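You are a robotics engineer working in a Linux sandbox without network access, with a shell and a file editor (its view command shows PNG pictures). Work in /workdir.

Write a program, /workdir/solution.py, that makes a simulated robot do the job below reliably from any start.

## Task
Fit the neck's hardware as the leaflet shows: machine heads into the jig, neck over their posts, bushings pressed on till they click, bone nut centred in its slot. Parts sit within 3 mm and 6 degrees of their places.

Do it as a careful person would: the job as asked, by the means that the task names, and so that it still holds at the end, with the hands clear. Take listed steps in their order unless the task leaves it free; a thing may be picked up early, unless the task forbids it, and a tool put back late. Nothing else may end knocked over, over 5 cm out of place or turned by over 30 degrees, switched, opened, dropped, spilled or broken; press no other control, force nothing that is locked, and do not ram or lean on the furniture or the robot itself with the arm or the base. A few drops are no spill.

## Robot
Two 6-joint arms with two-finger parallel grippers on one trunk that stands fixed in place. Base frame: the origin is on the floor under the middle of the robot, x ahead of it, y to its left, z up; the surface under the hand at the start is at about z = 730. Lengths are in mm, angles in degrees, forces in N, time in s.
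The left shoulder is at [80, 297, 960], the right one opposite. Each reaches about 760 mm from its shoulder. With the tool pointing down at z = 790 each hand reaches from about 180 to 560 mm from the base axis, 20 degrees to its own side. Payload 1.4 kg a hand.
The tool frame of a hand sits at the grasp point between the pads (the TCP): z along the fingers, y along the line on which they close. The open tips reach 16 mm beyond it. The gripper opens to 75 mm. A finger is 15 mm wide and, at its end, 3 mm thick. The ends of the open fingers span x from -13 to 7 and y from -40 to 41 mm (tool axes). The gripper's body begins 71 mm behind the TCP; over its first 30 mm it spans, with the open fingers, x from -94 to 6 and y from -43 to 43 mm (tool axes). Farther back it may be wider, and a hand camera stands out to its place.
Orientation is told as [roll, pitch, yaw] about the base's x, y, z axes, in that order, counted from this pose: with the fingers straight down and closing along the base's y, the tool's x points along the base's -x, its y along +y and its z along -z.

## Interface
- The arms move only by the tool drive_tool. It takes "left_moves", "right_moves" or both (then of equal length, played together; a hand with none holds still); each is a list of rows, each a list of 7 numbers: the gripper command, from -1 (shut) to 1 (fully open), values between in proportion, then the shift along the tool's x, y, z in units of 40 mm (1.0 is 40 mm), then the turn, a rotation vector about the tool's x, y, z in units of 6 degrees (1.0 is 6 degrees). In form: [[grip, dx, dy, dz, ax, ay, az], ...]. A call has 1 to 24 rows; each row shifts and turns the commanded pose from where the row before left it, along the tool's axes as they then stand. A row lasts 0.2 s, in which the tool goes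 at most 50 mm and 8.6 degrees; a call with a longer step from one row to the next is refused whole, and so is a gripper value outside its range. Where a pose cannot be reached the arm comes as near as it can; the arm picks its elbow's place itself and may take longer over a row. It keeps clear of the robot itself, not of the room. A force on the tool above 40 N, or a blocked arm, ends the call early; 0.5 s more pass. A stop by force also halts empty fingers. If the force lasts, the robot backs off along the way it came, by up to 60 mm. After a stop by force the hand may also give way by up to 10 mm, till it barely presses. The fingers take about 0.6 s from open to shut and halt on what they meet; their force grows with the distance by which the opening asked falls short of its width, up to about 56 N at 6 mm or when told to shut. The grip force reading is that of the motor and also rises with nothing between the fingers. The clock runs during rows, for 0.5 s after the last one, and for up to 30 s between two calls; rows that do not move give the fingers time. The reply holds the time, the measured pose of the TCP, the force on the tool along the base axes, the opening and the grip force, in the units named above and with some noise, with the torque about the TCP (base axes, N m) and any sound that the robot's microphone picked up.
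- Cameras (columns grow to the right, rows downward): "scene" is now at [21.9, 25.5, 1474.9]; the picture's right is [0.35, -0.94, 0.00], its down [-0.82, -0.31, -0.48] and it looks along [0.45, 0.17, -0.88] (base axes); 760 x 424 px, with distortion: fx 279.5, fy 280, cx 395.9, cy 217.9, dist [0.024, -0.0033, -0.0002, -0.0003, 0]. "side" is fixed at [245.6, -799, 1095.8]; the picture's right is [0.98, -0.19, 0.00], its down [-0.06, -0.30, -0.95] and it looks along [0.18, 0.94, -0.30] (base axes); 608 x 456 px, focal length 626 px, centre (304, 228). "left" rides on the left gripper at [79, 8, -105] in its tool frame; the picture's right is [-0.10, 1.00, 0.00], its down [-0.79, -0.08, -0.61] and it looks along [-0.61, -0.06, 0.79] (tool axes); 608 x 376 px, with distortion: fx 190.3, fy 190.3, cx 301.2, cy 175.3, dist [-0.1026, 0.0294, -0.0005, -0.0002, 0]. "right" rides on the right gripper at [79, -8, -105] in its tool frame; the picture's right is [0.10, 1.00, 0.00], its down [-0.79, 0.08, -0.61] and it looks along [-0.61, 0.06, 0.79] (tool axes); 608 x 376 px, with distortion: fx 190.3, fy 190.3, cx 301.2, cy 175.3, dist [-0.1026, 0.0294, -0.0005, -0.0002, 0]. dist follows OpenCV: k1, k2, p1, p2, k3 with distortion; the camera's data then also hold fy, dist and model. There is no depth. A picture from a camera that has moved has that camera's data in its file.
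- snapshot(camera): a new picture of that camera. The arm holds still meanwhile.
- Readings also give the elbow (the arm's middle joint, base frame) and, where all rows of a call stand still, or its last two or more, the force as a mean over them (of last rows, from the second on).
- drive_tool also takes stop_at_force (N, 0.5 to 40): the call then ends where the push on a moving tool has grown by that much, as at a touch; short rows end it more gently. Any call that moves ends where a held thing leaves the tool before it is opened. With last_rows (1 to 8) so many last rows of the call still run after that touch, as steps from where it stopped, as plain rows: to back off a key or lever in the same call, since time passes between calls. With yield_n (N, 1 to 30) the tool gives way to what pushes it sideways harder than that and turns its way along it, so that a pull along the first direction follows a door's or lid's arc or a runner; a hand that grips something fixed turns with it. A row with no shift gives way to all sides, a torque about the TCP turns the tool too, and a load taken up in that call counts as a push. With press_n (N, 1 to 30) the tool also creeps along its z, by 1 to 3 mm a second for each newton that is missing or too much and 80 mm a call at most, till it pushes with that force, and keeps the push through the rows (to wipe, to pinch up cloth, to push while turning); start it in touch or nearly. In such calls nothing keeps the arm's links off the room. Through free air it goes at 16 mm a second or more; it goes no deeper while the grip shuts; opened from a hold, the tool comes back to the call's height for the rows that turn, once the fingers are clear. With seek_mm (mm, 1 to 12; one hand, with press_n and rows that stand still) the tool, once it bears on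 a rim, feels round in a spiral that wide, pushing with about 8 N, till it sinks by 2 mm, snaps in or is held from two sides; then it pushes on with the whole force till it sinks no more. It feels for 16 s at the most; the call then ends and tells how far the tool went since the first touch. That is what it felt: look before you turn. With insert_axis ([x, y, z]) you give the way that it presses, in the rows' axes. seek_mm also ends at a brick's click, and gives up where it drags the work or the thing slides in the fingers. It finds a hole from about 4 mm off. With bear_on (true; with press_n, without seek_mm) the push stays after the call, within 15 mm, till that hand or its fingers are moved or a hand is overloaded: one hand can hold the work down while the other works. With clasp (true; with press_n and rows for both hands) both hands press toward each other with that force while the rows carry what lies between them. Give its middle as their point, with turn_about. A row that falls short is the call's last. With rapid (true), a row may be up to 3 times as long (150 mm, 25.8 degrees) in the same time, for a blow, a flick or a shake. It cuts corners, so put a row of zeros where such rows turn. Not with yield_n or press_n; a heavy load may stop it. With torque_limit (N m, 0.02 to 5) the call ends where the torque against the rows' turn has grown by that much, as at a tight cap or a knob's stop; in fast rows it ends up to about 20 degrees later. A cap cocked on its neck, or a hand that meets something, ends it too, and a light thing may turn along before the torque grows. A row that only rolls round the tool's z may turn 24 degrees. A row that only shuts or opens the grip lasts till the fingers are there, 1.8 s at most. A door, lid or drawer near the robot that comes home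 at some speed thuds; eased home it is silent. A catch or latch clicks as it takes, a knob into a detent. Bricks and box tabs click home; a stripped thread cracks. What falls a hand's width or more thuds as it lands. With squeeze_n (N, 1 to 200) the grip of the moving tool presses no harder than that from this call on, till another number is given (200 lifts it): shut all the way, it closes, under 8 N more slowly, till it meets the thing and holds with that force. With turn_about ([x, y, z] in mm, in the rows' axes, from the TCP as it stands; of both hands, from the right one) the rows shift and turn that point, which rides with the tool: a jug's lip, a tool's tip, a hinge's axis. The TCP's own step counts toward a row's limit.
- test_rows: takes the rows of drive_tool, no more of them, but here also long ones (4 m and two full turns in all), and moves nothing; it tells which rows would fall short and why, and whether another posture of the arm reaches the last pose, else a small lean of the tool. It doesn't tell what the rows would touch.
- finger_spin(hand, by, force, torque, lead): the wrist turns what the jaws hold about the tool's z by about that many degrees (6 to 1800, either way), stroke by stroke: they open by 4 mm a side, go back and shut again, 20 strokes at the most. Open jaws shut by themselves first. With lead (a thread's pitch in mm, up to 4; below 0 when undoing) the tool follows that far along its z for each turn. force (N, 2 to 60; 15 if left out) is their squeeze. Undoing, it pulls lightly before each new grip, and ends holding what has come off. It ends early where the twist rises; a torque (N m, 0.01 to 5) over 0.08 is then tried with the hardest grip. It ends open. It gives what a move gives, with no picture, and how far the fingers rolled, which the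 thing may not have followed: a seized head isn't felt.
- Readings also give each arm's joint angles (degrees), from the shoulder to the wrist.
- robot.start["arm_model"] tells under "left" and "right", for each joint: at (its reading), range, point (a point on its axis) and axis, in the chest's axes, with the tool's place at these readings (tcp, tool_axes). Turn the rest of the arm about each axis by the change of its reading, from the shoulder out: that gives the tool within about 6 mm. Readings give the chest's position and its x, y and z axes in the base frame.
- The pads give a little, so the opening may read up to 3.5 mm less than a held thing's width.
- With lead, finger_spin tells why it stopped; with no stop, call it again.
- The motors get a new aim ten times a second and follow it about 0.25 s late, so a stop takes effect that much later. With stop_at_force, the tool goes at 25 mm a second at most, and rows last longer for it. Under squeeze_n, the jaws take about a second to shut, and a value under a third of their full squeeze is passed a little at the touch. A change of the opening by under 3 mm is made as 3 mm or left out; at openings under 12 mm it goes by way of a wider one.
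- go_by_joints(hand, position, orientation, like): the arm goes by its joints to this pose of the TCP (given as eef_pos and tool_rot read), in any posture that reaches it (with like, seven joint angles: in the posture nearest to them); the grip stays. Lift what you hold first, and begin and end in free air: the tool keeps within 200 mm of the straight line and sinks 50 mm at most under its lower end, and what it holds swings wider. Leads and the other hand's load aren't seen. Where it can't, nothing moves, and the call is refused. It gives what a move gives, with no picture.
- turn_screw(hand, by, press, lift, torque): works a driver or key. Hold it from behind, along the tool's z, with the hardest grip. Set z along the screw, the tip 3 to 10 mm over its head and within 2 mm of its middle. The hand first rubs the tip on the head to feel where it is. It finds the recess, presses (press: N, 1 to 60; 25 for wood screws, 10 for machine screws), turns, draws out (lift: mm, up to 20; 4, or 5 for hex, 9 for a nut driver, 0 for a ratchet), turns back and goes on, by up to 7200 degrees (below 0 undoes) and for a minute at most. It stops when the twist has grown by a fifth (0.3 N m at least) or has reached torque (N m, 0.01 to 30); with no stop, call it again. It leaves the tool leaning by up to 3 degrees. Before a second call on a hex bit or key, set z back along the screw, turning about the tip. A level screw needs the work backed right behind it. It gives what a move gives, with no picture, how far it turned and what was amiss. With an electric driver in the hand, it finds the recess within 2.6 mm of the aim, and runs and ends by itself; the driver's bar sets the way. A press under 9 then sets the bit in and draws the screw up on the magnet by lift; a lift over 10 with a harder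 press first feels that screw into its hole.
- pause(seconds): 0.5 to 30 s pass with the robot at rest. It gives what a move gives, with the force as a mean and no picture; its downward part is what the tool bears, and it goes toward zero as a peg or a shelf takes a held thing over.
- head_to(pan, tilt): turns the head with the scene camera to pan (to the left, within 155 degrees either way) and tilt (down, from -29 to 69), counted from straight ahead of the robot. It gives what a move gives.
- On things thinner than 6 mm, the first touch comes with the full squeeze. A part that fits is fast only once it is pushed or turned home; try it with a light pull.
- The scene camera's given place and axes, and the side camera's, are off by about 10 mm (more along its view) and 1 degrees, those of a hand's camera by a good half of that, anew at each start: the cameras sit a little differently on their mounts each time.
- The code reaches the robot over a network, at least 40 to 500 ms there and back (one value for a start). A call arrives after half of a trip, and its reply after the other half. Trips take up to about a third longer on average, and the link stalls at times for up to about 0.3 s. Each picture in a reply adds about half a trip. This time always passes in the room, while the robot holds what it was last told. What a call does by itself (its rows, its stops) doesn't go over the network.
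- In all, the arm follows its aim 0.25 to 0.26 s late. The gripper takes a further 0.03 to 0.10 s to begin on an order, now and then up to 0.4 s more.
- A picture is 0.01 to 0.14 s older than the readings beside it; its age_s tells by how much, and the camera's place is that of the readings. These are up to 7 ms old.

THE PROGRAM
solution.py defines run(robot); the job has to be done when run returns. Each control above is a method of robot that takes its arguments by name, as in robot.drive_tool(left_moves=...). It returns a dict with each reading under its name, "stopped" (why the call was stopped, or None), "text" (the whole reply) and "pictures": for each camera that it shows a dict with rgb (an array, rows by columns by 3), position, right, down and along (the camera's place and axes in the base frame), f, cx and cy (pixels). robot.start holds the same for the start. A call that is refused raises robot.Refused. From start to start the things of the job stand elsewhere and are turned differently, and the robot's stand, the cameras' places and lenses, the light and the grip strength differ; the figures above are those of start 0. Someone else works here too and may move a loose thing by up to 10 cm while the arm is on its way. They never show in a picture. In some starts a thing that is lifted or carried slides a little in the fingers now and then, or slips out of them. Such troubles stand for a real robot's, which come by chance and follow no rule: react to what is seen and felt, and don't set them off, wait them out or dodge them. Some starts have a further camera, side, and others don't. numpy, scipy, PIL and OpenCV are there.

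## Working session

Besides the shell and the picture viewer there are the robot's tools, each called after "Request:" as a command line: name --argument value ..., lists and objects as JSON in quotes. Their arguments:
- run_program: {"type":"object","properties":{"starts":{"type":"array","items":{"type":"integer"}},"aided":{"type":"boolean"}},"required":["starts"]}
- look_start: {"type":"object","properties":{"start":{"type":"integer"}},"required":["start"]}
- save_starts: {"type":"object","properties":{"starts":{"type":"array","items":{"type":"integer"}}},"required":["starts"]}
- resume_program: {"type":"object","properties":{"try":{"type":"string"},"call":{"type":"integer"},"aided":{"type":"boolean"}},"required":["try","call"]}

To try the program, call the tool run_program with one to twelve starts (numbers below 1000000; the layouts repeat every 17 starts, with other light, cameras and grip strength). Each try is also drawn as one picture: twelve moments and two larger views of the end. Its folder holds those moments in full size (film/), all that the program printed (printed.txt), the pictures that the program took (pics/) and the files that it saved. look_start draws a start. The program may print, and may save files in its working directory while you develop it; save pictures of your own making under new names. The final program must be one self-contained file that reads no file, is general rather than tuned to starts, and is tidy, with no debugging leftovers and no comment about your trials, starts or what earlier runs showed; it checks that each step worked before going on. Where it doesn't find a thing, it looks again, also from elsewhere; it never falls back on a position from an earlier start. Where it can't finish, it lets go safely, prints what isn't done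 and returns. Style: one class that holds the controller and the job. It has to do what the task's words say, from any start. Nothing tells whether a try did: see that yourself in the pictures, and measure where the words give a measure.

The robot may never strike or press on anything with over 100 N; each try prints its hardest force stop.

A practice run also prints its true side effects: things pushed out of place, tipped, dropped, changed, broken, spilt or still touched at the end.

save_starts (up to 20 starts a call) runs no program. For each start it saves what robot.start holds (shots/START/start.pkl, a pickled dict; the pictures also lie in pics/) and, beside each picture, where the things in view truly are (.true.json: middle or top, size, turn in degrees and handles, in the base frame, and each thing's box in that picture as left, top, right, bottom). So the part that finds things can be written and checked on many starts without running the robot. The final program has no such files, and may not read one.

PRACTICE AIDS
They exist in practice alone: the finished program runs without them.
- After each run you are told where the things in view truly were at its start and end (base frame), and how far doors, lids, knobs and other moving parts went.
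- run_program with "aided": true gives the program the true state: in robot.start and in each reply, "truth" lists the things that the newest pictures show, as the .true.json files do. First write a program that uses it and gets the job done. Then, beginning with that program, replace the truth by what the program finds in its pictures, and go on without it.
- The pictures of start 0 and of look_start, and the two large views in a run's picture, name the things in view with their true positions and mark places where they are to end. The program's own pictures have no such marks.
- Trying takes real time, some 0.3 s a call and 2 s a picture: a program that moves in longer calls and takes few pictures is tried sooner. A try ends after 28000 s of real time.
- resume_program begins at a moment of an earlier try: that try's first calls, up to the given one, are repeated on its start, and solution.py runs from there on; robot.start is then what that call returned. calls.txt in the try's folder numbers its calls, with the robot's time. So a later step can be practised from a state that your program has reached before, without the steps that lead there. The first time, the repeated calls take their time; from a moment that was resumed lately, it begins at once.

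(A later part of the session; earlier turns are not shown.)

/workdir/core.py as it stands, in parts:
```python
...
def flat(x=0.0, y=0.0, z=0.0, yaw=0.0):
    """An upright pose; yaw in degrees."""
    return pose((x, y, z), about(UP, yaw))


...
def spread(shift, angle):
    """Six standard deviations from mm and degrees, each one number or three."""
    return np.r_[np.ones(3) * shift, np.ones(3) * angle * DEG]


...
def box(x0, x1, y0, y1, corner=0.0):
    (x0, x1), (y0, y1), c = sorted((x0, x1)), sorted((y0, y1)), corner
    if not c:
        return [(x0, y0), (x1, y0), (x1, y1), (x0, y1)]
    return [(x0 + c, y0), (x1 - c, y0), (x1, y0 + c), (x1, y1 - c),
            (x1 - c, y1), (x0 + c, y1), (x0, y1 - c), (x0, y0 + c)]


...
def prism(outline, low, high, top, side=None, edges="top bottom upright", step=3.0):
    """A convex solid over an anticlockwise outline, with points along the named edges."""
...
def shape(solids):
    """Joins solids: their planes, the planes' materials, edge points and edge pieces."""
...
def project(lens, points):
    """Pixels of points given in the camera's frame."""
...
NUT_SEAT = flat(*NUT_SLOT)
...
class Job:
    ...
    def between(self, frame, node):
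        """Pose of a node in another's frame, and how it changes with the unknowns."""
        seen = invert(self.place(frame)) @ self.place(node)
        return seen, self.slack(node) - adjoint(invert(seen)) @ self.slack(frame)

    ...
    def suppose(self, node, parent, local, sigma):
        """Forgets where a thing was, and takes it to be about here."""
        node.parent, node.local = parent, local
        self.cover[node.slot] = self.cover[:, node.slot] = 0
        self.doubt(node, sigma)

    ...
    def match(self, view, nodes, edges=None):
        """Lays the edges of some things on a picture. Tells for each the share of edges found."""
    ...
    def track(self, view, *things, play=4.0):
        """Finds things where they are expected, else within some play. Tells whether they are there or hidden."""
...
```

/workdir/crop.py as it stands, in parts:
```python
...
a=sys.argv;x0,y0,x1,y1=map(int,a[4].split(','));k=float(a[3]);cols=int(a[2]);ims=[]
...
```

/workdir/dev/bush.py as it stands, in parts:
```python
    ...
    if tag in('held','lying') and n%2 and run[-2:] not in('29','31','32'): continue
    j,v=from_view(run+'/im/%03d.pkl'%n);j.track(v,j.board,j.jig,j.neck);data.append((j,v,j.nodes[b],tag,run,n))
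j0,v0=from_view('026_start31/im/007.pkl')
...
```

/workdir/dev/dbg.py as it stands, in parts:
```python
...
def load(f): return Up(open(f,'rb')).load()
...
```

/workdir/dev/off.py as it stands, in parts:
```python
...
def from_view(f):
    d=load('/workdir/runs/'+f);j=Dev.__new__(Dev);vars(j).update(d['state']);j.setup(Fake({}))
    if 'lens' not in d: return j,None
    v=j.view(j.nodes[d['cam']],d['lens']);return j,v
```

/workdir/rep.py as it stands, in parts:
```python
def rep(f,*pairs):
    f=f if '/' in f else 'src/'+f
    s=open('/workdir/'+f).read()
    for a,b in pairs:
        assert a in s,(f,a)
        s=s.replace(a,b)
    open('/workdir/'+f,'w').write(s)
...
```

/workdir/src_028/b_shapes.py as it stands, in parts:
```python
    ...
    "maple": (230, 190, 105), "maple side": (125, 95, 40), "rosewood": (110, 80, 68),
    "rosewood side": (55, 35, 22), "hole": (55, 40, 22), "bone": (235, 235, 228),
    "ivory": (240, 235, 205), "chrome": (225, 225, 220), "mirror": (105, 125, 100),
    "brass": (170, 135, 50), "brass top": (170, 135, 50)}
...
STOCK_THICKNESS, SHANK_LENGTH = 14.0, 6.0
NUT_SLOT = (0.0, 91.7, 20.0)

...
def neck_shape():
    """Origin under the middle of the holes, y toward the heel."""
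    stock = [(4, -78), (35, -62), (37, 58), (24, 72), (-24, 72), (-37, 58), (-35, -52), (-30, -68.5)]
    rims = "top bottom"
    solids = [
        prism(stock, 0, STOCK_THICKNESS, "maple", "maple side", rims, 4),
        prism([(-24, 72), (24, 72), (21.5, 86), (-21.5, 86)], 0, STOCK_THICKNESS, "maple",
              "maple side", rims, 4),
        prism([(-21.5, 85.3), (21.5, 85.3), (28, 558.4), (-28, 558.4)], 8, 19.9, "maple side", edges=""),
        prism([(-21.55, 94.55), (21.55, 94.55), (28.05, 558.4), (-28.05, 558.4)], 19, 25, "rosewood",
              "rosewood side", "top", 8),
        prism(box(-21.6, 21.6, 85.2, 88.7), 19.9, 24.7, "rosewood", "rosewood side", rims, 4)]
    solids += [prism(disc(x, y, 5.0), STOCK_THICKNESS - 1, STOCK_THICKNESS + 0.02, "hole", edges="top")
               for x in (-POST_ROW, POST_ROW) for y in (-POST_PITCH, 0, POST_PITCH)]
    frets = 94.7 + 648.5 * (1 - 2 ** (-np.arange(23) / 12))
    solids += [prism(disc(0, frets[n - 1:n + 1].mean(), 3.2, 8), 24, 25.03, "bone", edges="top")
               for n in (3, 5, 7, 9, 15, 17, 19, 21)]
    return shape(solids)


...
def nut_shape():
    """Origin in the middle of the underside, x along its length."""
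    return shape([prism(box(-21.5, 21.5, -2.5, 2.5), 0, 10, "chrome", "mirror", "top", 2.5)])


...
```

```bash
cd /workdir; cat dev/off.py; for d in runs/028_start46 runs/028_start50; do echo $d; awk '/PLAN nut/{f=1} f' $d/log.txt | grep -v "^    moved" | cut -c1-200 | head -60; done
```

```text
import sys,pickle,json,glob,os
os.makedirs('/tmp/off',exist_ok=True)
sys.path.insert(0,'/workdir');import mk;src=mk.source(True)
os.chdir('/tmp/off');exec(src)
class Fake:
    class Refused(Exception): pass
    def __init__(s,start): s.start=start
def from_start(k):
    st=pickle.load(open(f'/workdir/shots/{k}/start.pkl','rb'));j=Dev(Fake(st));j.truth=json.load(open(f'/workdir/shots/{k}/pics/000_scene.true.json'))['things'];return j
def from_view(f):
    d=load('/workdir/runs/'+f);j=Dev.__new__(Dev);vars(j).update(d['state']);j.setup(Fake({}))
    if 'lens' not in d: return j,None
    v=j.view(j.nodes[d['cam']],d['lens']);return j,v
runs/028_start46
PLAN nut8 [358.5 363.3 747.2 y-0.7 l0.0] left from [361.4 363.2 769.2 y-1 t10] to neck7 [477.4 90.9 807.2 y-0 t10] cpu 0.2
VIEW 110 left t=810.8 call=469 cpu=77 [361.2 363.4 824.6 y-1 t10]
    match boar5 jig6 neck7 [1.   0.83 0.92] [212. 763. 703.] surp 0.8 [ 0.19 -0.55  0.06 -0.09 -0.08 -0.05]
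    match nut8 [1.] [94.] surp 0.5 [ 0.01  0.28 -0.07 -0.02 -0.04  0.1 ]
      nut8 True [-21.2 120.0 8.0 y-0.2 l0.0] err [-0.2  0.  -0. ] true bone [373.0, 370.0, 752.0] y-90.0 l0
VIEW 111 left t=814.0 call=471 cpu=78 [372.2 365.4 787.6 y-1 t14]
    match boar5 jig6 neck7 [1.   0.87 0.89] [172. 791. 666.] surp 0.9 [-0.24 -0.43 -0.2   0.02 -0.07 -0.11]
    match nut8 [0.97] [110.] surp 0.4 [ 0.03  0.21 -0.04 -0.02 -0.05  0.05]
      nut8 True [-21.2 120.1 8.0 y-0.2 l0.1] err [-0.2  0.1 -0. ] true bone [373.0, 370.0, 752.0] y-90.0 l0
    trim 0.2 -> [0.24 0.03] yaw -0.02 0 kicks [0.5 1.2 1.2 1.3 1.6 1.4]
   in hand nut8 [-1.69  0.5   0.31]
    fingers 0 -> 3.7
VIEW 112 left t=823.3 call=476 cpu=79 [361.0 363.2 790.4 y-1 t10]
    match boar5 jig6 neck7 [1.   0.84 0.88] [165. 756. 568.] surp 1.0 [ 0.21 -0.61  0.06  0.02 -0.08 -0.09]
VIEW 113 left t=830.0 call=479 cpu=79 [477.4 90.1 838.7 y-0 t10]
    match boar5 jig6 neck7 [0.99 0.85 0.86] [390. 830. 854.] surp 1.2 [-0.12  0.17  0.01  0.01  0.01 -0.07]
VIEW 114 left t=834.2 call=482 cpu=80 [478.9 89.9 818.4 y-0 t11]
    match boar5 jig6 neck7 [0.94 0.84 0.84] [102. 846. 991.] surp 0.7 [-0.22 -0.06 -0.33 -0.04 -0.03  0.03]
    trim 0.9 -> [-0.73  0.04] yaw 0.19 8 kicks [1.1 1.2 1.2 0.8 1.7 1.4]
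   release nut8 on neck7 [0.3 92.0 19.7 y-0.2 l0.3] w 3.7
    fingers 22 -> 21.8
VIEW 115 left t=851.1 call=494 cpu=80 [475.9 91.8 830.7 y-0 t9]
    match boar5 jig6 neck7 [0.97 0.87 0.86] [186. 835. 972.] surp 1.0 [ 0.14  0.91 -0.13  0.03 -0.04 -0.02]
    match nut8 [1.] [93.] surp 0.2 [-0.24 -0.02 -0.06 -0.01 -0.05 -0.23]
      nut8 True [96.7 -152.0 45.7 y-0.2 l0.2] err [-0.3 -0.   0.7] true bone [491.0, 98.0, 789.0] y-90.0 l0
CARRIED nut8 True
FINISHED
MARK end call=495 t=857.0
cpu 81.140406936 {'go_by_joints': array([3.  , 2.75]), 'drive_tool': array([309.  , 753.59]), 'snapshot': array([114.  , 114.15]), 'test_rows': array([26.  , 16.38]), 'pause': array([43.  , 38.35])}
runs/028_start50
PLAN nut8 [461.1 171.8 746.8 y-0.2 l0.0] left from [464.1 171.8 768.9 y-0 t10] to boar5 [384.8 37.9 761.0 y15 t10] cpu 1.8
VIEW 116 left t=807.3 call=457 cpu=86 [463.9 171.8 822.6 y-0 t10]
    match boar5 jig6 neck7 [1.   0.85 0.9 ] [180. 766. 677.] surp 1.1 [-0.23  0.39 -0.52  0.06  0.28  0.1 ]
    match nut8 [1.] [104.] surp 0.5 [ 0.41  0.12 -0.03 -0.01  0.03 -0.02]
      nut8 True [-21.4 120.1 8.0 y0.1 l0.0] err [-0.4  0.1  0. ] true bone [473.0, 170.0, 752.0] y-90.0 l0
VIEW 117 left t=811.8 call=460 cpu=86 [470.2 169.4 786.9 y0 t12]
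    match boar5 jig6 neck7 [1.   0.85 0.85] [146. 796. 544.] surp 1.0 [-0.08  0.06 -0.06  0.03  0.14  0.1 ]
    match nut8 [0.97] [121.] surp 0.5 [ 0.06  0.27 -0.05 -0.03  0.   -0.02]
      nut8 True [-21.5 120.1 8.0 y0.1 l0.0] err [-0.5  0.1  0. ] true bone [473.0, 170.0, 752.0] y-90.0 l0
    trim 1.1 -> [-0.05 -0.26] yaw -0.07 4 kicks [0.8 1.5 1.3 1.1 1.6 1.2]
   in hand nut8 [ 0.47 -0.39  0.92]
    fingers 0 -> 3.8
VIEW 118 left t=824.3 call=468 cpu=87 [465.8 171.4 790.8 y-0 t10]
    match boar5 jig6 neck7 [1.   0.87 0.88] [163. 769. 505.] surp 0.9 [ 0.37 -0.1   0.33 -0.03  0.09  0.06]
VIEW 119 left t=829.4 call=470 cpu=88 [383.4 38.2 786.5 y15 t10]
    match boar5 jig6 neck7 [1.   0.75 0.7 ] [373. 552. 330.] surp 1.2 [ 0.46  0.15  0.4  -0.18  0.17  0.16]
   release nut8 on boar5 [-99.9 -13.7 -0.3 y15.0 l0.3] w 3.8
    fingers 22 -> 21.8
CARRIED nut8 False
MARK carry call=474 t=839.4
PLAN nut8 [381.7 38.2 738.9 y14.7 l0.0] right from [380.3 37.8 761.2 y15 t25] to neck7 [576.0 -100.5 807.0 y-0 t25] cpu 0.2
VIEW 120 right t=852.5 call=480 cpu=89 [379.3 36.3 813.4 y15 t25]
    match boar5 jig6 neck7 [1.   0.83 0.82] [352. 723. 506.] surp 1.1 [-0.31 -0.49  0.13 -0.06 -0.04 -0.01]
    match nut8 [1.] [94.] surp 0.2 [ 0.05 -0.26  0.01  0.   -0.01  0.08]
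      nut8 True [-99.8 -13.9 0.0 y15.1 l0.0] err [-0.8  0.1  0. ] true bone [395.0, 36.0, 744.0] y-75.0 l0
VIEW 121 right t=855.7 call=482 cpu=89 [386.5 43.9 781.8 y14 t27]
    match boar5 jig6 neck7 [0.96 0.85 0.84] [339. 654. 394.] surp 1.2 [-0.15 -0.51  0.04  0.02  0.11 -0.09]
    match nut8 [1.] [98.] surp 0.4 [-0.11 -0.08 -0.05  0.   -0.02 -0.2 ]
      nut8 True [-99.9 -14.0 -0.0 y14.9 l0.0] err [-0.9 -0.  -0. ] true bone [395.0, 36.0, 744.0] y-75.0 l0
    trim 1.1 -> [-0.25  0.84] yaw 0.10 2 kicks [0.7 1.3 1.2 1.2 1.  1.2]
   in hand nut8 [0.66 0.54 0.63]
    fingers 0 -> 3.8
VIEW 122 right t=865.8 call=488 cpu=90 [380.3 36.7 782.7 y15 t25]
    match boar5 jig6 neck7 [1.   0.85 0.84] [370. 655. 396.] surp 1.5 [ 0.39 -1.09  0.35 -0.03 -0.01 -0.17]
VIEW 123 right t=871.1 call=490 cpu=91 [577.8 -100.9 838.1 y-0 t25]
    match boar5 jig6 neck7 [0.92 0.85 0.88] [  87.  872. 1085.] surp 1.4 [-0.02  0.07  0.02 -0.06  0.22 -0.02]
VIEW 124 right t=874.4 call=492 cpu=92 [579.5 -100.3 817.8 y-0 t25]
    match boar5 jig6 neck7 [1.   0.82 0.84] [  27.  962. 1079.] surp 1.1 [0.15 0.09 0.31 0.02 0.08 0.  ]
    trim 1.3 -> [ 0.13 -0.1 ] yaw -0.01 2 kicks [0.7 1.2 1.2 1.3 1.  1.2]
   release nut8 on neck7 [0.5 91.3 19.0 y-0.1 l0.3] w 3.8
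    fingers 22 -> 21.6
VIEW 125 right t=885.6 call=499 cpu=92 [576.7 -100.8 829.8 y-0 t25]
    match boar5 jig6 neck7 [1.   0.86 0.86] [  68.  940. 1061.] surp 1.1 [ 0.33 -0.13  0.48  0.    0.09 -0.03]
    match nut8 [0.91] [84.] surp 0.7 [ 0.13  0.54  0.45 -0.22  0.24 -0.2 ]
      nut8 True [97.2 -151.4 45.3 y-0.2 l0.2] err [-0.8 -0.4  0.3] true bone [592.0, -101.0, 789.0] y-90.0 l0
CARRIED nut8 True
FINISHED
MARK end call=500 t=891.8
cpu 92.89733096399999 {'go_by_joints': array([2.  , 1.27]), 'drive_tool': array([306.  , 800.18]), 'snapshot': array([124.  , 119.82]), 'test_rows': array([30.  , 22.46]), 'pause': array([38.  , 36.06
```

```bash
cd /workdir; for d in runs/027_* runs/028_*; do echo "$(basename $d) $(grep 'release nut8 on neck7' $d/log.txt | tail -1 | cut -c25-60) | $(grep -E '^      nut8' $d/log.txt | tail -1| cut -c12-) | $(grep -E 'PLAN nut8' $d/log.txt | tail -1 | sed -E 's/.*\] (left|right) from.*(to neck7.*) cpu.*/\1 \2/')"; done; python - <<'E'
import json
d=json.load(open('/workdir/shots/0/pics/000_scene.true.json'))
for t in d['things']:
    if any(k in t['name'] for k in('nut','neck','jig','board')): print(t)
print([k for k in d])
E
```

```text
027_start34  [-0.6 91.9 19.3 y-0.2 l0.2] w 3.6 | True [95.6 -151.9 45.4 y0.1 l0.2] err [-0.5 -1.   0.4] true bone [490.0, -1.0, 789.0] y-90.0 l0 | left to neck7 [479.7 -3.5 807.3 y-0 t20]
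027_start35  [2.0 92.0 20.9 y0.1 l0.2] w 3.6 | True [73.4 -153.6 45.7 y-1.9 l1.4] err [-0.7 -0.6  0.7] true bone [568.0, -3.0, 789.0] y-92.0 l0 | left to neck7 [558.1 4.0 806.0 y-2 t35]
027_start36  [0.5 91.2 20.4 y-0.1 l0.5] w 3.5 | True [77.7 -153.2 45.9 y-1.9 l1.1] err [-1.4 -0.2  0.9] true bone [573.0, -3.0, 789.0] y-92.0 l0 | left to neck7 [559.7 -8.8 806.6 y-3 t35]
027_start37  [1.3 91.3 19.8 y0.1 l0.4] w 3.6 | True [62.6 -157.8 46.0 y-3.7 l0.8] err [-1.4 -0.8  1. ] true bone [558.0, 43.0, 789.0] y-94.0 l0 | left to neck7 [548.2 45.9 807.3 y-4 t30]
027_start38  [0.4 90.9 20.4 y0.1 l0.1] w 3.7 | True [83.7 -153.0 45.1 y-0.6 l1.3] err [-0.4 -0.9  0.1] true bone [578.0, -2.0, 789.0] y-91.0 l0 | left to neck7 [556.6 -9.5 806.1 y-2 t40]
027_start39  [-0.2 91.4 20.3 y0.2 l0.0] w 3.6 | True [96.0 -151.2 46.2 y0.2 l0.2] err [-1.1 -0.2  1.2] true bone [541.0, -51.0, 789.0] y-90.0 l0 | right to neck7 [538.6 -46.4 807.3 y0 t25]
027_start40  [0.1 92.6 20.2 y-0.1 l0.6] w 3.5 | True [95.8 -151.2 46.0 y-0.2 l0.3] err [-1.2 -1.2  1. ] true bone [541.0, -50.0, 789.0] y-90.0 l0 | right to neck7 [542.7 -48.0 807.2 y0 t25]
027_start41  |  | 
027_start42  |  | 
027_start43  [-1.2 91.8 19.0 y0.0 l0.6] w 3.8 | True [95.3 -151.3 45.1 y-0.1 l0.3] err [-0.7 -0.3  0.1] true bone [490.0, -51.0, 789.0] y-90.0 l0 | right to neck7 [507.8 -55.0 807.1 y0 t20]
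027_start44  [0.5 91.6 19.9 y-0.0 l0.5] w 3.7 | True [97.2 -151.8 45.7 y0.6 l1.5] err [-0.9 -0.8  0.7] true bone [542.0, -1.0, 789.0] y-90.0 l0 | left to neck7 [541.8 -0.5 805.2 y-0 t30]
027_start45  [-0.8 92.6 19.0 y0.1 l0.1] w 3.8 | True [96.2 -150.9 45.6 y-0.3 l1.0] err [-0.9 -0.9  0.6] true bone [541.0, -50.0, 789.0] y-90.0 l0 | right to neck7 [533.2 -53.1 806.3 y-0 t30]
028_start46  [0.3 92.0 19.7 y-0.2 l0.3] w 3.7 | True [96.7 -152.0 45.7 y-0.2 l0.2] err [-0.3 -0.   0.7] true bone [491.0, 98.0, 789.0] y-90.0 l0 | left to neck7 [477.4 90.9 807.2 y-0 t10]
028_start47  [-1.7 92.3 18.9 y0.2 l0.2] w 3.6 | True [95.0 -151.7 45.2 y-0.1 l0.3] err [-1.  -0.8  0.2] true bone [590.0, -51.0, 789.0] y-90.0 l0 | right to neck7 [564.8 -57.3 809.3 y-0 t30]
028_start48  [1.7 91.4 20.5 y-0.1 l0.3] w 3.7 | True [78.7 -152.9 45.9 y-1.7 l1.1] err [-1.4 -0.9  0.9] true bone [574.0, -52.0, 789.0] y-91.0 l0 | right to neck7 [574.1 -47.2 806.7 y-2 t30]
028_start49  [-0.7 92.6 20.6 y-0.1 l0.4] w 3.6 | True [57.0 -151.7 45.5 y-4.8 l0.2] err [-1.  -0.7  0.5] true bone [602.0, 99.0, 789.0] y-95.0 l0 | left to neck7 [589.7 94.6 808.0 y-5 t30]
028_start50  [0.5 91.3 19.0 y-0.1 l0.3] w 3.8 | True [97.2 -151.4 45.3 y-0.2 l0.2] err [-0.8 -0.4  0.3] true bone [592.0, -101.0, 789.0] y-90.0 l0 | right to neck7 [576.0 -100.5 807.0 y-0 t25]
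028_start51  [-0.0 92.4 20.6 y0.0 l0.2] w 3.6 | True [96.0 -151.4 46.1 y0.2 l1.4] err [-1.2 -0.4  1.1] true bone [491.0, -1.0, 789.0] y-90.0 l0 | left to neck7 [491.2 -6.9 807.4 y0 t20]
028_start52  [0.6 91.4 21.9 y0.1 l0.1] w 3.6 | True [70.4 -155.2 46.0 y-2.7 l1.9] err [-0.7 -0.2  1. ] true bone [565.0, -5.0, 789.0] y-93.0 l0 | left to neck7 [563.5 -5.3 803.9 y-3 t35]
028_start53  [1.2 91.6 21.9 y0.1 l0.7] w 3.6 | True [83.2 -152.1 46.1 y-0.8 l2.3] err [-1.  -1.1  1. ] true bone [578.0, -1.0, 789.0] y-91.0 l0 | left to neck7 [562.4 -11.0 807.3 y-3 t35]
028_start54  [0.2 91.6 20.2 y-0.1 l0.1] w 3.6 | True [60.6 -156.5 45.3 y-4.4 l0.2] err [-0.4 -0.5  0.3] true bone [555.0, 44.0, 789.0] y-94.0 l0 | left to neck7 [550.6 33.5 807.6 y-5 t25]
028_start55  [1.8 90.8 20.7 y0.2 l0.3] w 3.8 | True [83.8 -153.7 46.0 y-1.3 l1.2] err [-1.3 -0.7  1. ] true bone [579.0, -3.0, 789.0] y-91.0 l0 | left to neck7 [564.4 -14.4 806.1 y-2 t35]
028_start58  [2.6 92.0 20.8 y0.1 l0.5] w 3.8 | True [64.3 -156.0 46.0 y-3.8 l1.1] err [-0.7 -0.9  1. ] true bone [609.0, 45.0, 789.0] y-94.0 l0 | left to neck7 [599.0 54.2 805.4 y-4 t35]
028_start59  [0.8 92.4 18.8 y0.0 l0.3] w 3.6 | True [60.4 -151.5 44.7 y-4.4 l0.1] err [ 0.4 -0.5 -0.3] true bone [604.0, 99.0, 789.0] y-95.0 l0 | left to neck7 [604.2 101.4 806.0 y-5 t30]
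{'name': 'maple guitar neck', 'centre': [276.0, 147.0, 765.0], 'size': [636.0, 74.0, 25.0], 'yaw': -90.0, 'tilt': 0, 'foot_top_z': [753.0, 778.0], 'box': [272, 205, 505, 303]}
{'name': 'bone string nut', 'centre': [373.0, 270.0, 752.0], 'size': [5.0, 43.0, 10.0], 'yaw': -90.0, 'tilt': 0, 'foot_top_z': [747.0, 757.0], 'box': [353, 202, 360, 216]}
{'name': 'green job board', 'centre': [394.0, 150.0, 741.0], 'size': [740.0, 330.0, 23.0], 'yaw': -90.0, 'tilt': 0, 'foot_top_z': [730.0, 753.0], 'box': [263, 145, 531, 318]}
{'name': 'headstock jig', 'centre': [490.0, 156.0, 758.0], 'size': [647.0, 96.0, 38.0], 'yaw': -90.0, 'tilt': 0, 'foot_top_z': [739.0, 777.0], 'box': [312, 152, 514, 236]}
['time_s', 'things']
```

```bash
cd /workdir; cat > dev/nuts.py <<'E'
import sys
args=[__import__('os').path.abspath(a) for a in sys.argv[1:]]
exec(open('/workdir/dev/off.py').read())
import re
for d in args:
    L=open(d+'/log.txt').read()
    rel=re.findall(r'release nut8 on neck7 \[(\S+) (\S+) (\S+)',L)
    if not rel: continue
    f=sorted(glob.glob(d+'/im/[0-9]*.pkl'))[-1]
    j,v=from_view(f.split('runs/')[1])
    T=j.truth;j.track(v,j.board,j.jig,j.neck);j.track(v,j.nut)
    b=[t['centre'][:2] for t in T if 'bushing' in t['name']];n=[t['centre'] for t in T if 'nut' in t['name']][0];k=[t['centre'] for t in T if 'neck' in t['name']][0]
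    true=np.nan
    if len(b)==6:
        m=np.mean(b,0);a=np.array(k[:2])-m;a/=np.linalg.norm(a);true=(np.array(n[:2])-m)@[a[1],-a[0]]
    print(d[-11:],len(rel),'release',rel[-1],'look',j.nut.local[:3,3].round(1),'true %.1f'%true,len(b),re.findall(r'PLAN nut8.*(y\S+ t\S+)\] cpu',L)[-1])
E
python dev/nuts.py runs/027_* runs/028_*
```

```text
027_start34 1 release ('-0.6', '91.9', '19.3') look [-0.7 91.8 19.4] true -0.4 6 y-0 t20
027_start35 1 release ('2.0', '92.0', '20.9') look [ 1.  91.9 19.9] true 2.4 6 y-2 t35
027_start36 1 release ('0.5', '91.2', '20.4') look [ 0.1 91.7 20. ] true 0.9 6 y-3 t35
027_start37 2 release ('1.3', '91.3', '19.8') look [ 1.4 91.4 20.1] true 3.2 6 y-4 t30
027_start38 1 release ('0.4', '90.9', '20.4') look [-0.1 91.8 19.2] true 0.1 6 y-2 t40
027_start39 1 release ('-0.2', '91.4', '20.3') look [-0.4 91.5 20.2] true 0.6 6 y0 t25
027_start40 1 release ('0.1', '92.6', '20.2') look [-0.3 91.7 20. ] true 1.0 6 y0 t25
027_start43 1 release ('-1.2', '91.8', '19.0') look [-1.2 91.8 19.3] true -0.6 6 y0 t20
027_start44 1 release ('0.5', '91.6', '19.9') look [ 0.3 91.8 19.8] true 1.4 6 y-0 t30
027_start45 1 release ('-0.8', '92.6', '19.0') look [-0.6 92.  19.5] true 0.0 6 y-0 t30
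028_start46 1 release ('0.3', '92.0', '19.7') look [-0.  91.5 19.7] true 1.0 6 y-0 t10
028_start47 1 release ('-1.7', '92.3', '18.9') look [-1.7 91.5 19.2] true -1.0 6 y-0 t30
028_start48 1 release ('1.7', '91.4', '20.5') look [ 0.8 91.3 20. ] true 1.9 6 y-2 t30
028_start49 1 release ('-0.7', '92.6', '20.6') look [-1.7 91.6 19.8] true -0.3 6 y-5 t30
028_start50 1 release ('0.5', '91.3', '19.0') look [ 0.4 91.9 19.3] true 1.4 6 y-0 t25
028_start51 1 release ('-0.0', '92.4', '20.6') look [-0.9 92.1 20.2] true 0.0 6 y0 t20
028_start52 1 release ('0.6', '91.4', '21.9') look [-0.5 91.8 20.3] true 0.4 6 y-3 t35
028_start53 1 release ('1.2', '91.6', '21.9') look [ 0.1 92.3 20.3] true 1.3 6 y-3 t35
028_start54 1 release ('0.2', '91.6', '20.2') look [-0.6 91.7 19.4] true 0.1 6 y-5 t25
028_start55 1 release ('1.8', '90.8', '20.7') look [ 1.5 91.4 20.2] true 2.7 6 y-2 t35
028_start58 1 release ('2.6', '92.0', '20.8') look [ 1.8 91.6 20.2] true 2.9 6 y-4 t35
028_start59 1 release ('0.8', '92.4', '18.8') look [ 0.7 91.5 18.9] true 0.5 6 y-5 t30
```

```bash
cd /workdir; cat > dev/nuts2.py <<'E'
import sys
args=[__import__('os').path.abspath(a) for a in sys.argv[1:]]
exec(open('/workdir/dev/off.py').read())
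import re
R=[]
for d in args:
    L=open(d+'/log.txt').read()
    rel=re.findall(r'release nut8 on neck7 \[(\S+) (\S+) (\S+)',L)
    if not rel: continue
    f=sorted(glob.glob(d+'/im/[0-9]*.pkl'))[-1]
    row=[]
    for z0 in (18.5,19,19.5,20,None):
        j,v=from_view(f.split('runs/')[1])
        T=j.truth;j.track(v,j.board,j.jig,j.neck)
        if z0: j.suppose(j.nut,j.neck,flat(j.nut.local[0,3],91.7,z0),spread((2,.4,.05),(.5,.1,.5)))
        else: j.suppose(j.nut,j.neck,flat(j.nut.local[0,3],91.7,19.5),spread((3,.4,3),(.5,.1,.5)))
        j.track(v,j.nut);row.append(j.nut.local[0,3])
    b=[t['centre'][:2] for t in T if 'bushing' in t['name']];n=[t for t in T if 'nut' in t['name']][0];k=[t for t in T if 'neck' in t['name']][0]
    m=np.mean(b,0);a=np.array(k['centre'][:2])-m;a/=np.linalg.norm(a);true=(np.array(n['centre'][:2])-m)@[a[1],-a[0]]
    R.append(np.r_[np.array(row)-true,j.nut.local[2,3]])
    print(d[-11:],'true %.1f'%true,R[-1].round(1),n['foot_top_z'],k['foot_top_z'],[t['foot_top_z'] for t in T if 'bushing' in t['name']][0])
print(np.mean(R,0),np.std(R,0))
E
python dev/nuts2.py runs/027_* runs/028_*; ls runs/028_start58/im | tail -30 | head -8; ls runs/028_start58/im/*.jpg | tail -2; cat crop.py
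```

```text
027_start34 true -0.4 [ 0.3 -0.  -0.4 -0.8 -3.2 17.5] [784.0, 794.0] [765.0, 790.0] [773.0, 783.0]
027_start35 true 2.4 [-0.6 -1.2 -1.8 -2.3 -0.5 19.8] [784.0, 794.0] [765.0, 790.0] [773.0, 783.0]
027_start36 true 0.9 [ 0.3 -0.3 -0.9 -1.5 -5.6 15.1] [784.0, 794.0] [765.0, 790.0] [773.0, 783.0]
027_start37 true 3.2 [-0.4 -0.9 -1.4 -1.9 -2.7 20.7] [784.0, 794.0] [765.0, 790.0] [773.0, 783.0]
027_start38 true 0.1 [ 0.2 -0.6 -1.2 -1.8 -0.  18.6] [784.0, 794.0] [765.0, 790.0] [773.0, 783.0]
027_start39 true 0.6 [ 0.6  0.2 -0.3 -0.8 -0.7 19.9] [784.0, 794.0] [765.0, 790.0] [773.0, 783.0]
027_start40 true 1.0 [-0.2 -0.6 -1.  -1.4 -5.7 16.5] [784.0, 794.0] [765.0, 790.0] [773.0, 783.0]
027_start43 true -0.6 [-0.1 -0.4 -0.8 -1.2 -1.1 19.8] [784.0, 794.0] [765.0, 790.0] [773.0, 783.0]
027_start44 true 1.4 [-0.5 -1.  -1.5 -2.1 -6.  15.6] [784.0, 794.0] [765.0, 790.0] [773.0, 783.0]
027_start45 true 0.0 [ 0.  -0.5 -1.1 -1.5 -2.1 20.4] [784.0, 794.0] [765.0, 790.0] [773.0, 783.0]
028_start46 true 1.0 [-0.2 -0.6 -0.9 -1.2 -1.2 19.9] [784.0, 794.0] [765.0, 790.0] [773.0, 783.0]
028_start47 true -1.0 [ 0.  -0.5 -1.1 -1.7 -1.1 19.4] [784.0, 794.0] [765.0, 790.0] [773.0, 783.0]
028_start48 true 1.9 [-0.1 -0.6 -1.2 -1.7 -5.1 14.8] [784.0, 794.0] [765.0, 790.0] [773.0, 783.0]
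028_start49 true -0.3 [-0.4 -0.9 -1.4 -1.8 -1.5 19.5] [784.0, 794.0] [765.0, 790.0] [773.0, 783.0]
028_start50 true 1.4 [-3.1 -1.6 -0.9 -1.3 -3.6 17.9] [784.0, 794.0] [765.0, 790.0] [773.0, 783.0]
028_start51 true 0.0 [-0.1 -0.5 -0.9 -1.3 -0.4 18.9] [784.0, 794.0] [765.0, 790.0] [773.0, 783.0]
028_start52 true 0.4 [-0.1 -0.7 -1.3 -1.9 -0.7 18.9] [784.0, 794.0] [765.0, 790.0] [773.0, 783.0]
028_start53 true 1.3 [-0.5 -1.1 -1.7 -2.4 -0.5 18.5] [784.0, 794.0] [765.0, 790.0] [773.0, 783.0]
028_start54 true 0.1 [ 0.1 -0.4 -0.9 -1.4 -0.8 19.4] [784.0, 794.0] [765.0, 790.0] [773.0, 783.0]
028_start55 true 2.7 [-0.1 -0.7 -1.2 -1.8 -1.5 19.7] [784.0, 794.0] [765.0, 790.0] [773.0, 783.0]
028_start58 true 2.9 [ 0.1 -0.4 -1.  -1.5 -2.4 17.8] [784.0, 794.0] [765.0, 790.0] [773.0, 783.0]
028_start59 true 0.5 [ 0.5 -0.  -0.6 -1.1 -5.  15.3] [784.0, 794.0] [765.0, 790.0] [773.0, 783.0]
[-0.19 -0.6  -1.07 -1.57 -2.34 18.36] [0.71 0.39 0.37 0.42 1.92 1.79]
c136.pkl
c156.pkl
c182.pkl
c205.pkl
c232.pkl
c255.pkl
c26.pkl
c286.pkl
runs/028_start58/im/159.jpg
runs/028_start58/im/160.jpg
import sys,pickle,cv2,numpy as np
# crop.py out cols scale x0,y0,x1,y1 pkl...
class U(pickle.Unpickler):
    def persistent_load(s,k): return k
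a=sys.argv;x0,y0,x1,y1=map(int,a[4].split(','));k=float(a[3]);cols=int(a[2]);ims=[]
for f in a[5:]:
    im=U(open(f,'rb')).load()['lens']['rgb'][y0:y1,x0:x1,::-1]
    im=cv2.resize(im,None,fx=k,fy=k,interpolation=cv2.INTER_CUBIC);cv2.putText(im,f.split('/')[1][:12]+' '+f[-7:-4],(3,12),0,.45,(0,0,255));ims.append(im)
while len(ims)%cols: ims.append(ims[0]*0)
cv2.imwrite(a[1],np.vstack([np.hstack(ims[i:i+cols]) for i in range(0,len(ims),cols)]))
```

```bash
cd /workdir; cat > dev/nuts3.py <<'E'
import sys
args=[__import__('os').path.abspath(a) for a in sys.argv[1:]]
exec(open('/workdir/dev/off.py').read())
import re
R=[];crops=[]
for d in args:
    L=open(d+'/log.txt').read()
    if 'PLAN nut8' not in L: continue
    part=L[L.index('PLAN nut8'):]
    views=re.findall(r'VIEW (\d+)',part)[:2]
    for n in views:
        f=d+'/im/%03d.pkl'%int(n);row=[]
        for h in (9,9.5,10):
            j,v=from_view(f.split('runs/')[1])
            j.track(v,j.board,j.jig,j.neck)
            j.nut.form=shape([prism(box(-21.5, 21.5, -2.5, 2.5), 0, h, "chrome", "mirror", "top", 2.5)])
            l=j.nut.local.copy();l[2,3]=8
            j.suppose(j.nut,j.board,l,spread((2,2,.05),(.3,.1,1)))
            j.track(v,j.nut);row+=list(j.nut.local[:2,3]-[-21,120])
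        if abs(row[0])>4: continue
        eye=j.between(j.nut,v.camera)[0][:3,3]
        R.append(np.r_[row,eye])
        if len(crops)<12 and n==views[1]:
            u=project(v.lens,j.between(v.camera,j.nut)[0][:3,3]).astype(int)
            crops.append(cv2.resize(v.lens['rgb'][max(u[1]-50,0):,u[0]-35:][:90,:70,::-1],(210,270),interpolation=cv2.INTER_CUBIC))
R=np.array(R);print(R.round(1)[:12]);print(R.mean(0),R.std(0))
cv2.imwrite('/workdir/v/nuts.png',np.vstack([np.hstack(crops[:6]),np.hstack(crops[6:12])]))
E
python dev/nuts3.py runs/027_* runs/028_*
```

```text
[[   0.5    0.2    0.2    0.3   -0.1    0.3 -106.1   12.9  149.5]
 [   0.6    0.     0.2    0.1   -0.2    0.2  -99.    11.4  105.4]
 [   0.3    0.6   -0.1    0.6   -0.5    0.7 -123.8   10.3  115.5]
 [   0.6    0.2    0.     0.3   -0.6    0.4 -116.4    9.8   72.5]
 [   0.5    0.2    0.     0.2   -0.4    0.2 -128.9    5.9  118.1]
 [   0.7    0.3    0.2    0.4   -0.5    0.4 -121.3    6.    76.7]
 [   0.4    0.3    0.     0.3   -0.3    0.4 -115.1    9.7  139.6]
 [   0.2    0.1   -0.3    0.2   -0.8    0.2 -110.6    9.9   97.7]
 [   1.     0.4    0.5    0.5   -0.     0.5 -134.6   12.3  103.3]
 [   0.9    0.1    0.1    0.2   -0.6    0.4 -125.2   14.8   58.9]
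 [   0.6    0.2    0.4    0.2    0.1    0.2  -96.1    7.6  171.8]
 [   0.3   -0.     0.     0.    -0.3    0.   -88.3    6.   132.3]]
[   0.45    0.23    0.06    0.27   -0.35    0.31 -109.14    8.49  119.72] [ 0.23  0.19  0.18  0.19  0.22  0.19 17.82  3.23 30.46]
```

View /workdir/v/nuts.png

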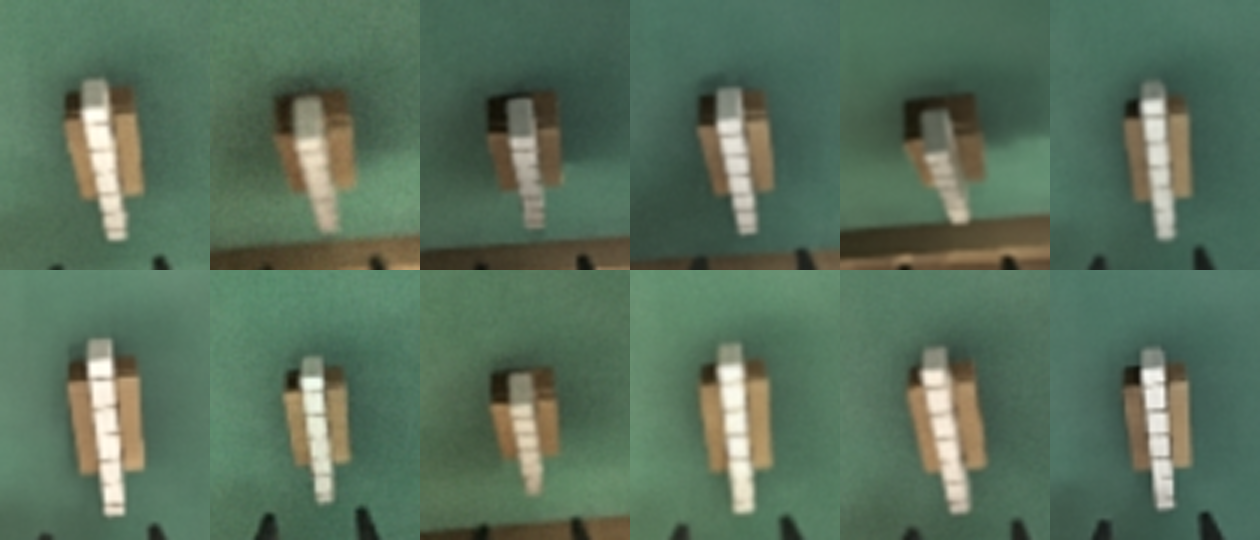

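```bash
cd /workdir; cat rep.py; python - <<'E'
from rep import *
rep('src/b_shapes.py',
('NUT_SLOT = (0.0, 91.7, 20.0)','NUT_SLOT, NUT_HEIGHT = (0.0, 91.7, 19.0), 9.5'),
('], 8, 19.9, "maple side", edges="")','], 8, 19, "maple side", edges="")'),
('prism(box(-21.6, 21.6, 85.2, 88.7), 19.9, 24.7,','prism(box(-21.6, 21.6, 85.2, 88.7), 19, 24.7,'),
('box(-21.5, 21.5, -2.5, 2.5), 0, 10, "chrome"','box(-21.5, 21.5, -2.5, 2.5), 0, NUT_HEIGHT, "chrome"'))
E
cat > dev/nuts4.py <<'E'
import sys
args=[__import__('os').path.abspath(a) for a in sys.argv[1:]]
exec(open('/workdir/dev/off.py').read())
import re
R=[]
for d in args:
    L=open(d+'/log.txt').read()
    if 'release nut8 on neck7' not in L: continue
    f=sorted(glob.glob(d+'/im/[0-9]*.pkl'))[-1]
    j,v=from_view(f.split('runs/')[1])
    T=j.truth;sh=j.match(v,[j.board,j.jig,j.neck]).share;j.track(v,j.board,j.jig,j.neck)
    b=[t['centre'][:2] for t in T if 'bushing' in t['name']];n=[t for t in T if 'nut' in t['name']][0];k=[t for t in T if 'neck' in t['name']][0]
    m=np.mean(b,0);a=np.array(k['centre'][:2])-m;a/=np.linalg.norm(a);true=(np.array(n['centre'][:2])-m)@[a[1],-a[0]]
    row=[]
    for x in np.arange(-8,9,2.):
        j.suppose(j.nut,j.neck,flat(x)@NUT_SEAT,spread((1,.2,.1),(.5,.2,.5)))
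        r=j.match(v,[j.nut]);row.append((r.share[0],x+r.lesson[2][0]-true))
    row=np.array(row);i=row[:,0].argmax();R.append(row[i,1])
    wrong=row[np.abs(row[:,1]-row[i,1])>1.2]
    print(d[-11:],'true %.1f'%true,'best',row[i].round(2),'best wrong',wrong[wrong[:,0].argmax()].round(2),'neck share %.2f'%sh[2])
print(np.mean(R),np.std(R))
E
python dev/nuts4.py runs/027_* runs/028_*
```

```text
def rep(f,*pairs):
    f=f if '/' in f else 'src/'+f
    s=open('/workdir/'+f).read()
    for a,b in pairs:
        assert a in s,(f,a)
        s=s.replace(a,b)
    open('/workdir/'+f,'w').write(s)
def cut(f,a,b,new):
    f=f if '/' in f else 'src/'+f
    s=open('/workdir/'+f).read();i=s.index(a);k=s.index(b,i) if b else len(s)
    open('/workdir/'+f,'w').write(s[:i]+new+s[k:])
027_start34 true -0.4 best [ 0.94 -5.75] best wrong [0.92 0.38] neck share 0.85
027_start35 true 2.4 best [ 0.87 -0.53] best wrong [ 0.82 -6.37] neck share 0.83
027_start36 true 0.9 best [ 0.85 -0.34] best wrong [ 0.85 -9.73] neck share 0.88
027_start37 true 3.2 best [0.96 0.33] best wrong [ 0.9  -5.15] neck share 0.83
027_start38 true 0.1 best [0.89 0.04] best wrong [ 0.83 -6.  ] neck share 0.83
027_start39 true 0.6 best [0.98 0.36] best wrong [ 0.93 -6.73] neck share 0.86
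027_start40 true 1.0 best [ 0.94 -7.5 ] best wrong [0.91 0.37] neck share 0.88
027_start43 true -0.6 best [ 0.97 -6.49] best wrong [ 0.96 -0.41] neck share 0.88
027_start44 true 1.4 best [ 0.93 -9.82] best wrong [ 0.9  -0.84] neck share 0.88
027_start45 true 0.0 best [0.94 0.04] best wrong [ 0.86 -4.07] neck share 0.85
028_start46 true 1.0 best [1.   0.09] best wrong [ 0.95 -4.94] neck share 0.86
028_start47 true -1.0 best [ 0.98 -0.22] best wrong [ 0.86 -2.86] neck share 0.86
028_start48 true 1.9 best [ 0.93 -8.77] best wrong [ 0.88 -0.  ] neck share 0.83
028_start49 true -0.3 best [ 1.   -0.97] best wrong [ 0.91 -8.33] neck share 0.87
028_start50 true 1.4 best [ 0.92 -7.58] best wrong [ 0.91 -5.06] neck share 0.86
028_start51 true 0.0 best [ 0.92 -8.02] best wrong [ 0.92 -0.09] neck share 0.88
028_start52 true 0.4 best [ 0.9  -0.26] best wrong [ 0.84 -6.41] neck share 0.88
028_start53 true 1.3 best [ 0.93 -0.9 ] best wrong [ 0.85 -5.21] neck share 0.87
028_start54 true 0.1 best [ 1.   -0.57] best wrong [0.96 0.76] neck share 0.87
028_start55 true 2.7 best [ 0.85 -0.27] best wrong [  0.81 -10.89] neck share 0.86
028_start58 true 2.9 best [ 0.88 -0.2 ] best wrong [ 0.85 -9.05] neck share 0.88
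028_start59 true 0.5 best [0.93 0.1 ] best wrong [ 0.93 -8.58] neck share 0.89
-2.6010104580865967 3.5713416059433123
```

```bash
cd /workdir; cat > dev/nuts5.py <<'E'
import sys
args=[__import__('os').path.abspath(a) for a in sys.argv[1:]]
exec(open('/workdir/dev/off.py').read())
crops=[]
for d in args:
    f=sorted(glob.glob(d+'/im/[0-9]*.pkl'))[-1]
    j,v=from_view(f.split('runs/')[1])
    u=project(v.lens,j.between(v.camera,j.nut)[0][:3,3]).astype(int)
    crops.append(cv2.resize(v.lens['rgb'][max(u[1]-45,0):,u[0]-35:][:90,:70,::-1],(280,360),interpolation=cv2.INTER_CUBIC))
cv2.imwrite('/workdir/v/nuts.png',np.vstack([np.hstack(crops[:4]),np.hstack(crops[4:8])]))
E
python dev/nuts5.py runs/027_start{34,37,40,44} runs/028_start{46,48,50,58}
```

```text
(no output)
```

View /workdir/v/nuts.png

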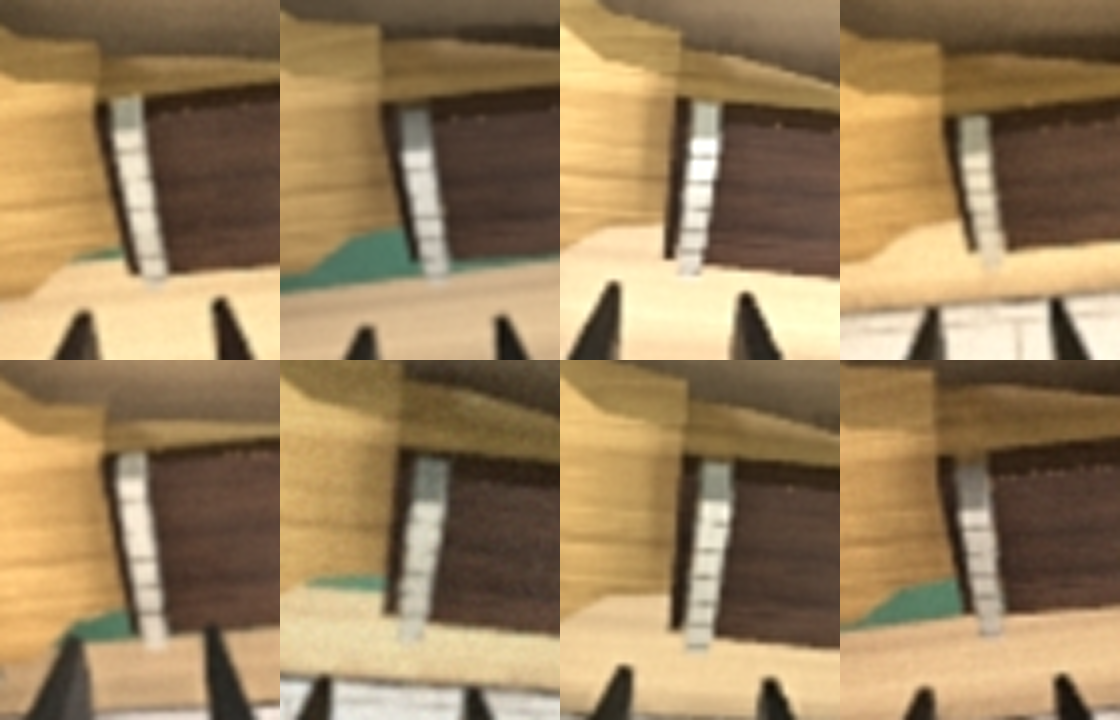

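```bash
cd /workdir; python - <<'E'
from rep import *
rep('src/b_shapes.py',
('"bone": (235, 235, 228),\n','"bone": (235, 235, 228),\n    "bone side": (150, 155, 140),'),
('"bone side": (150, 155, 140),    "ivory"','"bone side": (150, 155, 140), "ivory"'),
('0, NUT_HEIGHT, "chrome", "mirror", "top", 2.5)','0, NUT_HEIGHT, "chrome", "bone side", "top bottom upright", 2.5)'))
E
python dev/nuts4.py runs/027_* runs/028_*
```

```text
027_start34 true -0.4 best [ 0.91 -0.08] best wrong [ 0.78 -5.83] neck share 0.85
027_start35 true 2.4 best [ 0.87 -0.28] best wrong [ 0.63 -4.24] neck share 0.82
027_start36 true 0.9 best [0.84 0.11] best wrong [ 0.69 -3.07] neck share 0.88
027_start37 true 3.2 best [0.95 0.27] best wrong [0.73 4.95] neck share 0.83
027_start38 true 0.1 best [0.9  1.12] best wrong [ 0.85 -1.12] neck share 0.83
027_start39 true 0.6 best [0.99 0.46] best wrong [ 0.82 -0.76] neck share 0.86
027_start40 true 1.0 best [0.88 0.35] best wrong [0.74 5.25] neck share 0.88
027_start43 true -0.6 best [ 0.97 -0.2 ] best wrong [ 0.9  -5.87] neck share 0.88
027_start44 true 1.4 best [ 0.86 -0.62] best wrong [0.67 6.38] neck share 0.88
027_start45 true 0.0 best [0.95 0.11] best wrong [ 0.75 -4.07] neck share 0.85
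028_start46 true 1.0 best [1.   0.17] best wrong [0.85 5.29] neck share 0.86
028_start47 true -1.0 best [ 0.99 -0.13] best wrong [0.87 1.15] neck share 0.86
028_start48 true 1.9 best [0.85 0.19] best wrong [ 0.65 -8.83] neck share 0.83
028_start49 true -0.3 best [1.   0.15] best wrong [0.79 5.83] neck share 0.87
028_start50 true 1.4 best [ 0.88 -0.21] best wrong [0.77 1.01] neck share 0.86
028_start51 true 0.0 best [0.9  0.45] best wrong [ 0.77 -8.09] neck share 0.88
028_start52 true 0.4 best [ 0.88 -0.2 ] best wrong [0.71 7.03] neck share 0.87
028_start53 true 1.3 best [ 0.91 -0.65] best wrong [ 0.67 -2.34] neck share 0.86
028_start54 true 0.1 best [1.   0.05] best wrong [0.75 5.69] neck share 0.87
028_start55 true 2.7 best [ 0.81 -0.3 ] best wrong [ 0.75 -2.86] neck share 0.86
028_start58 true 2.9 best [0.79 0.77] best wrong [ 0.69 -3.13] neck share 0.88
028_start59 true 0.5 best [0.92 0.35] best wrong [ 0.77 -2.83] neck share 0.89
0.0865161742240572 0.4070506349922453
```

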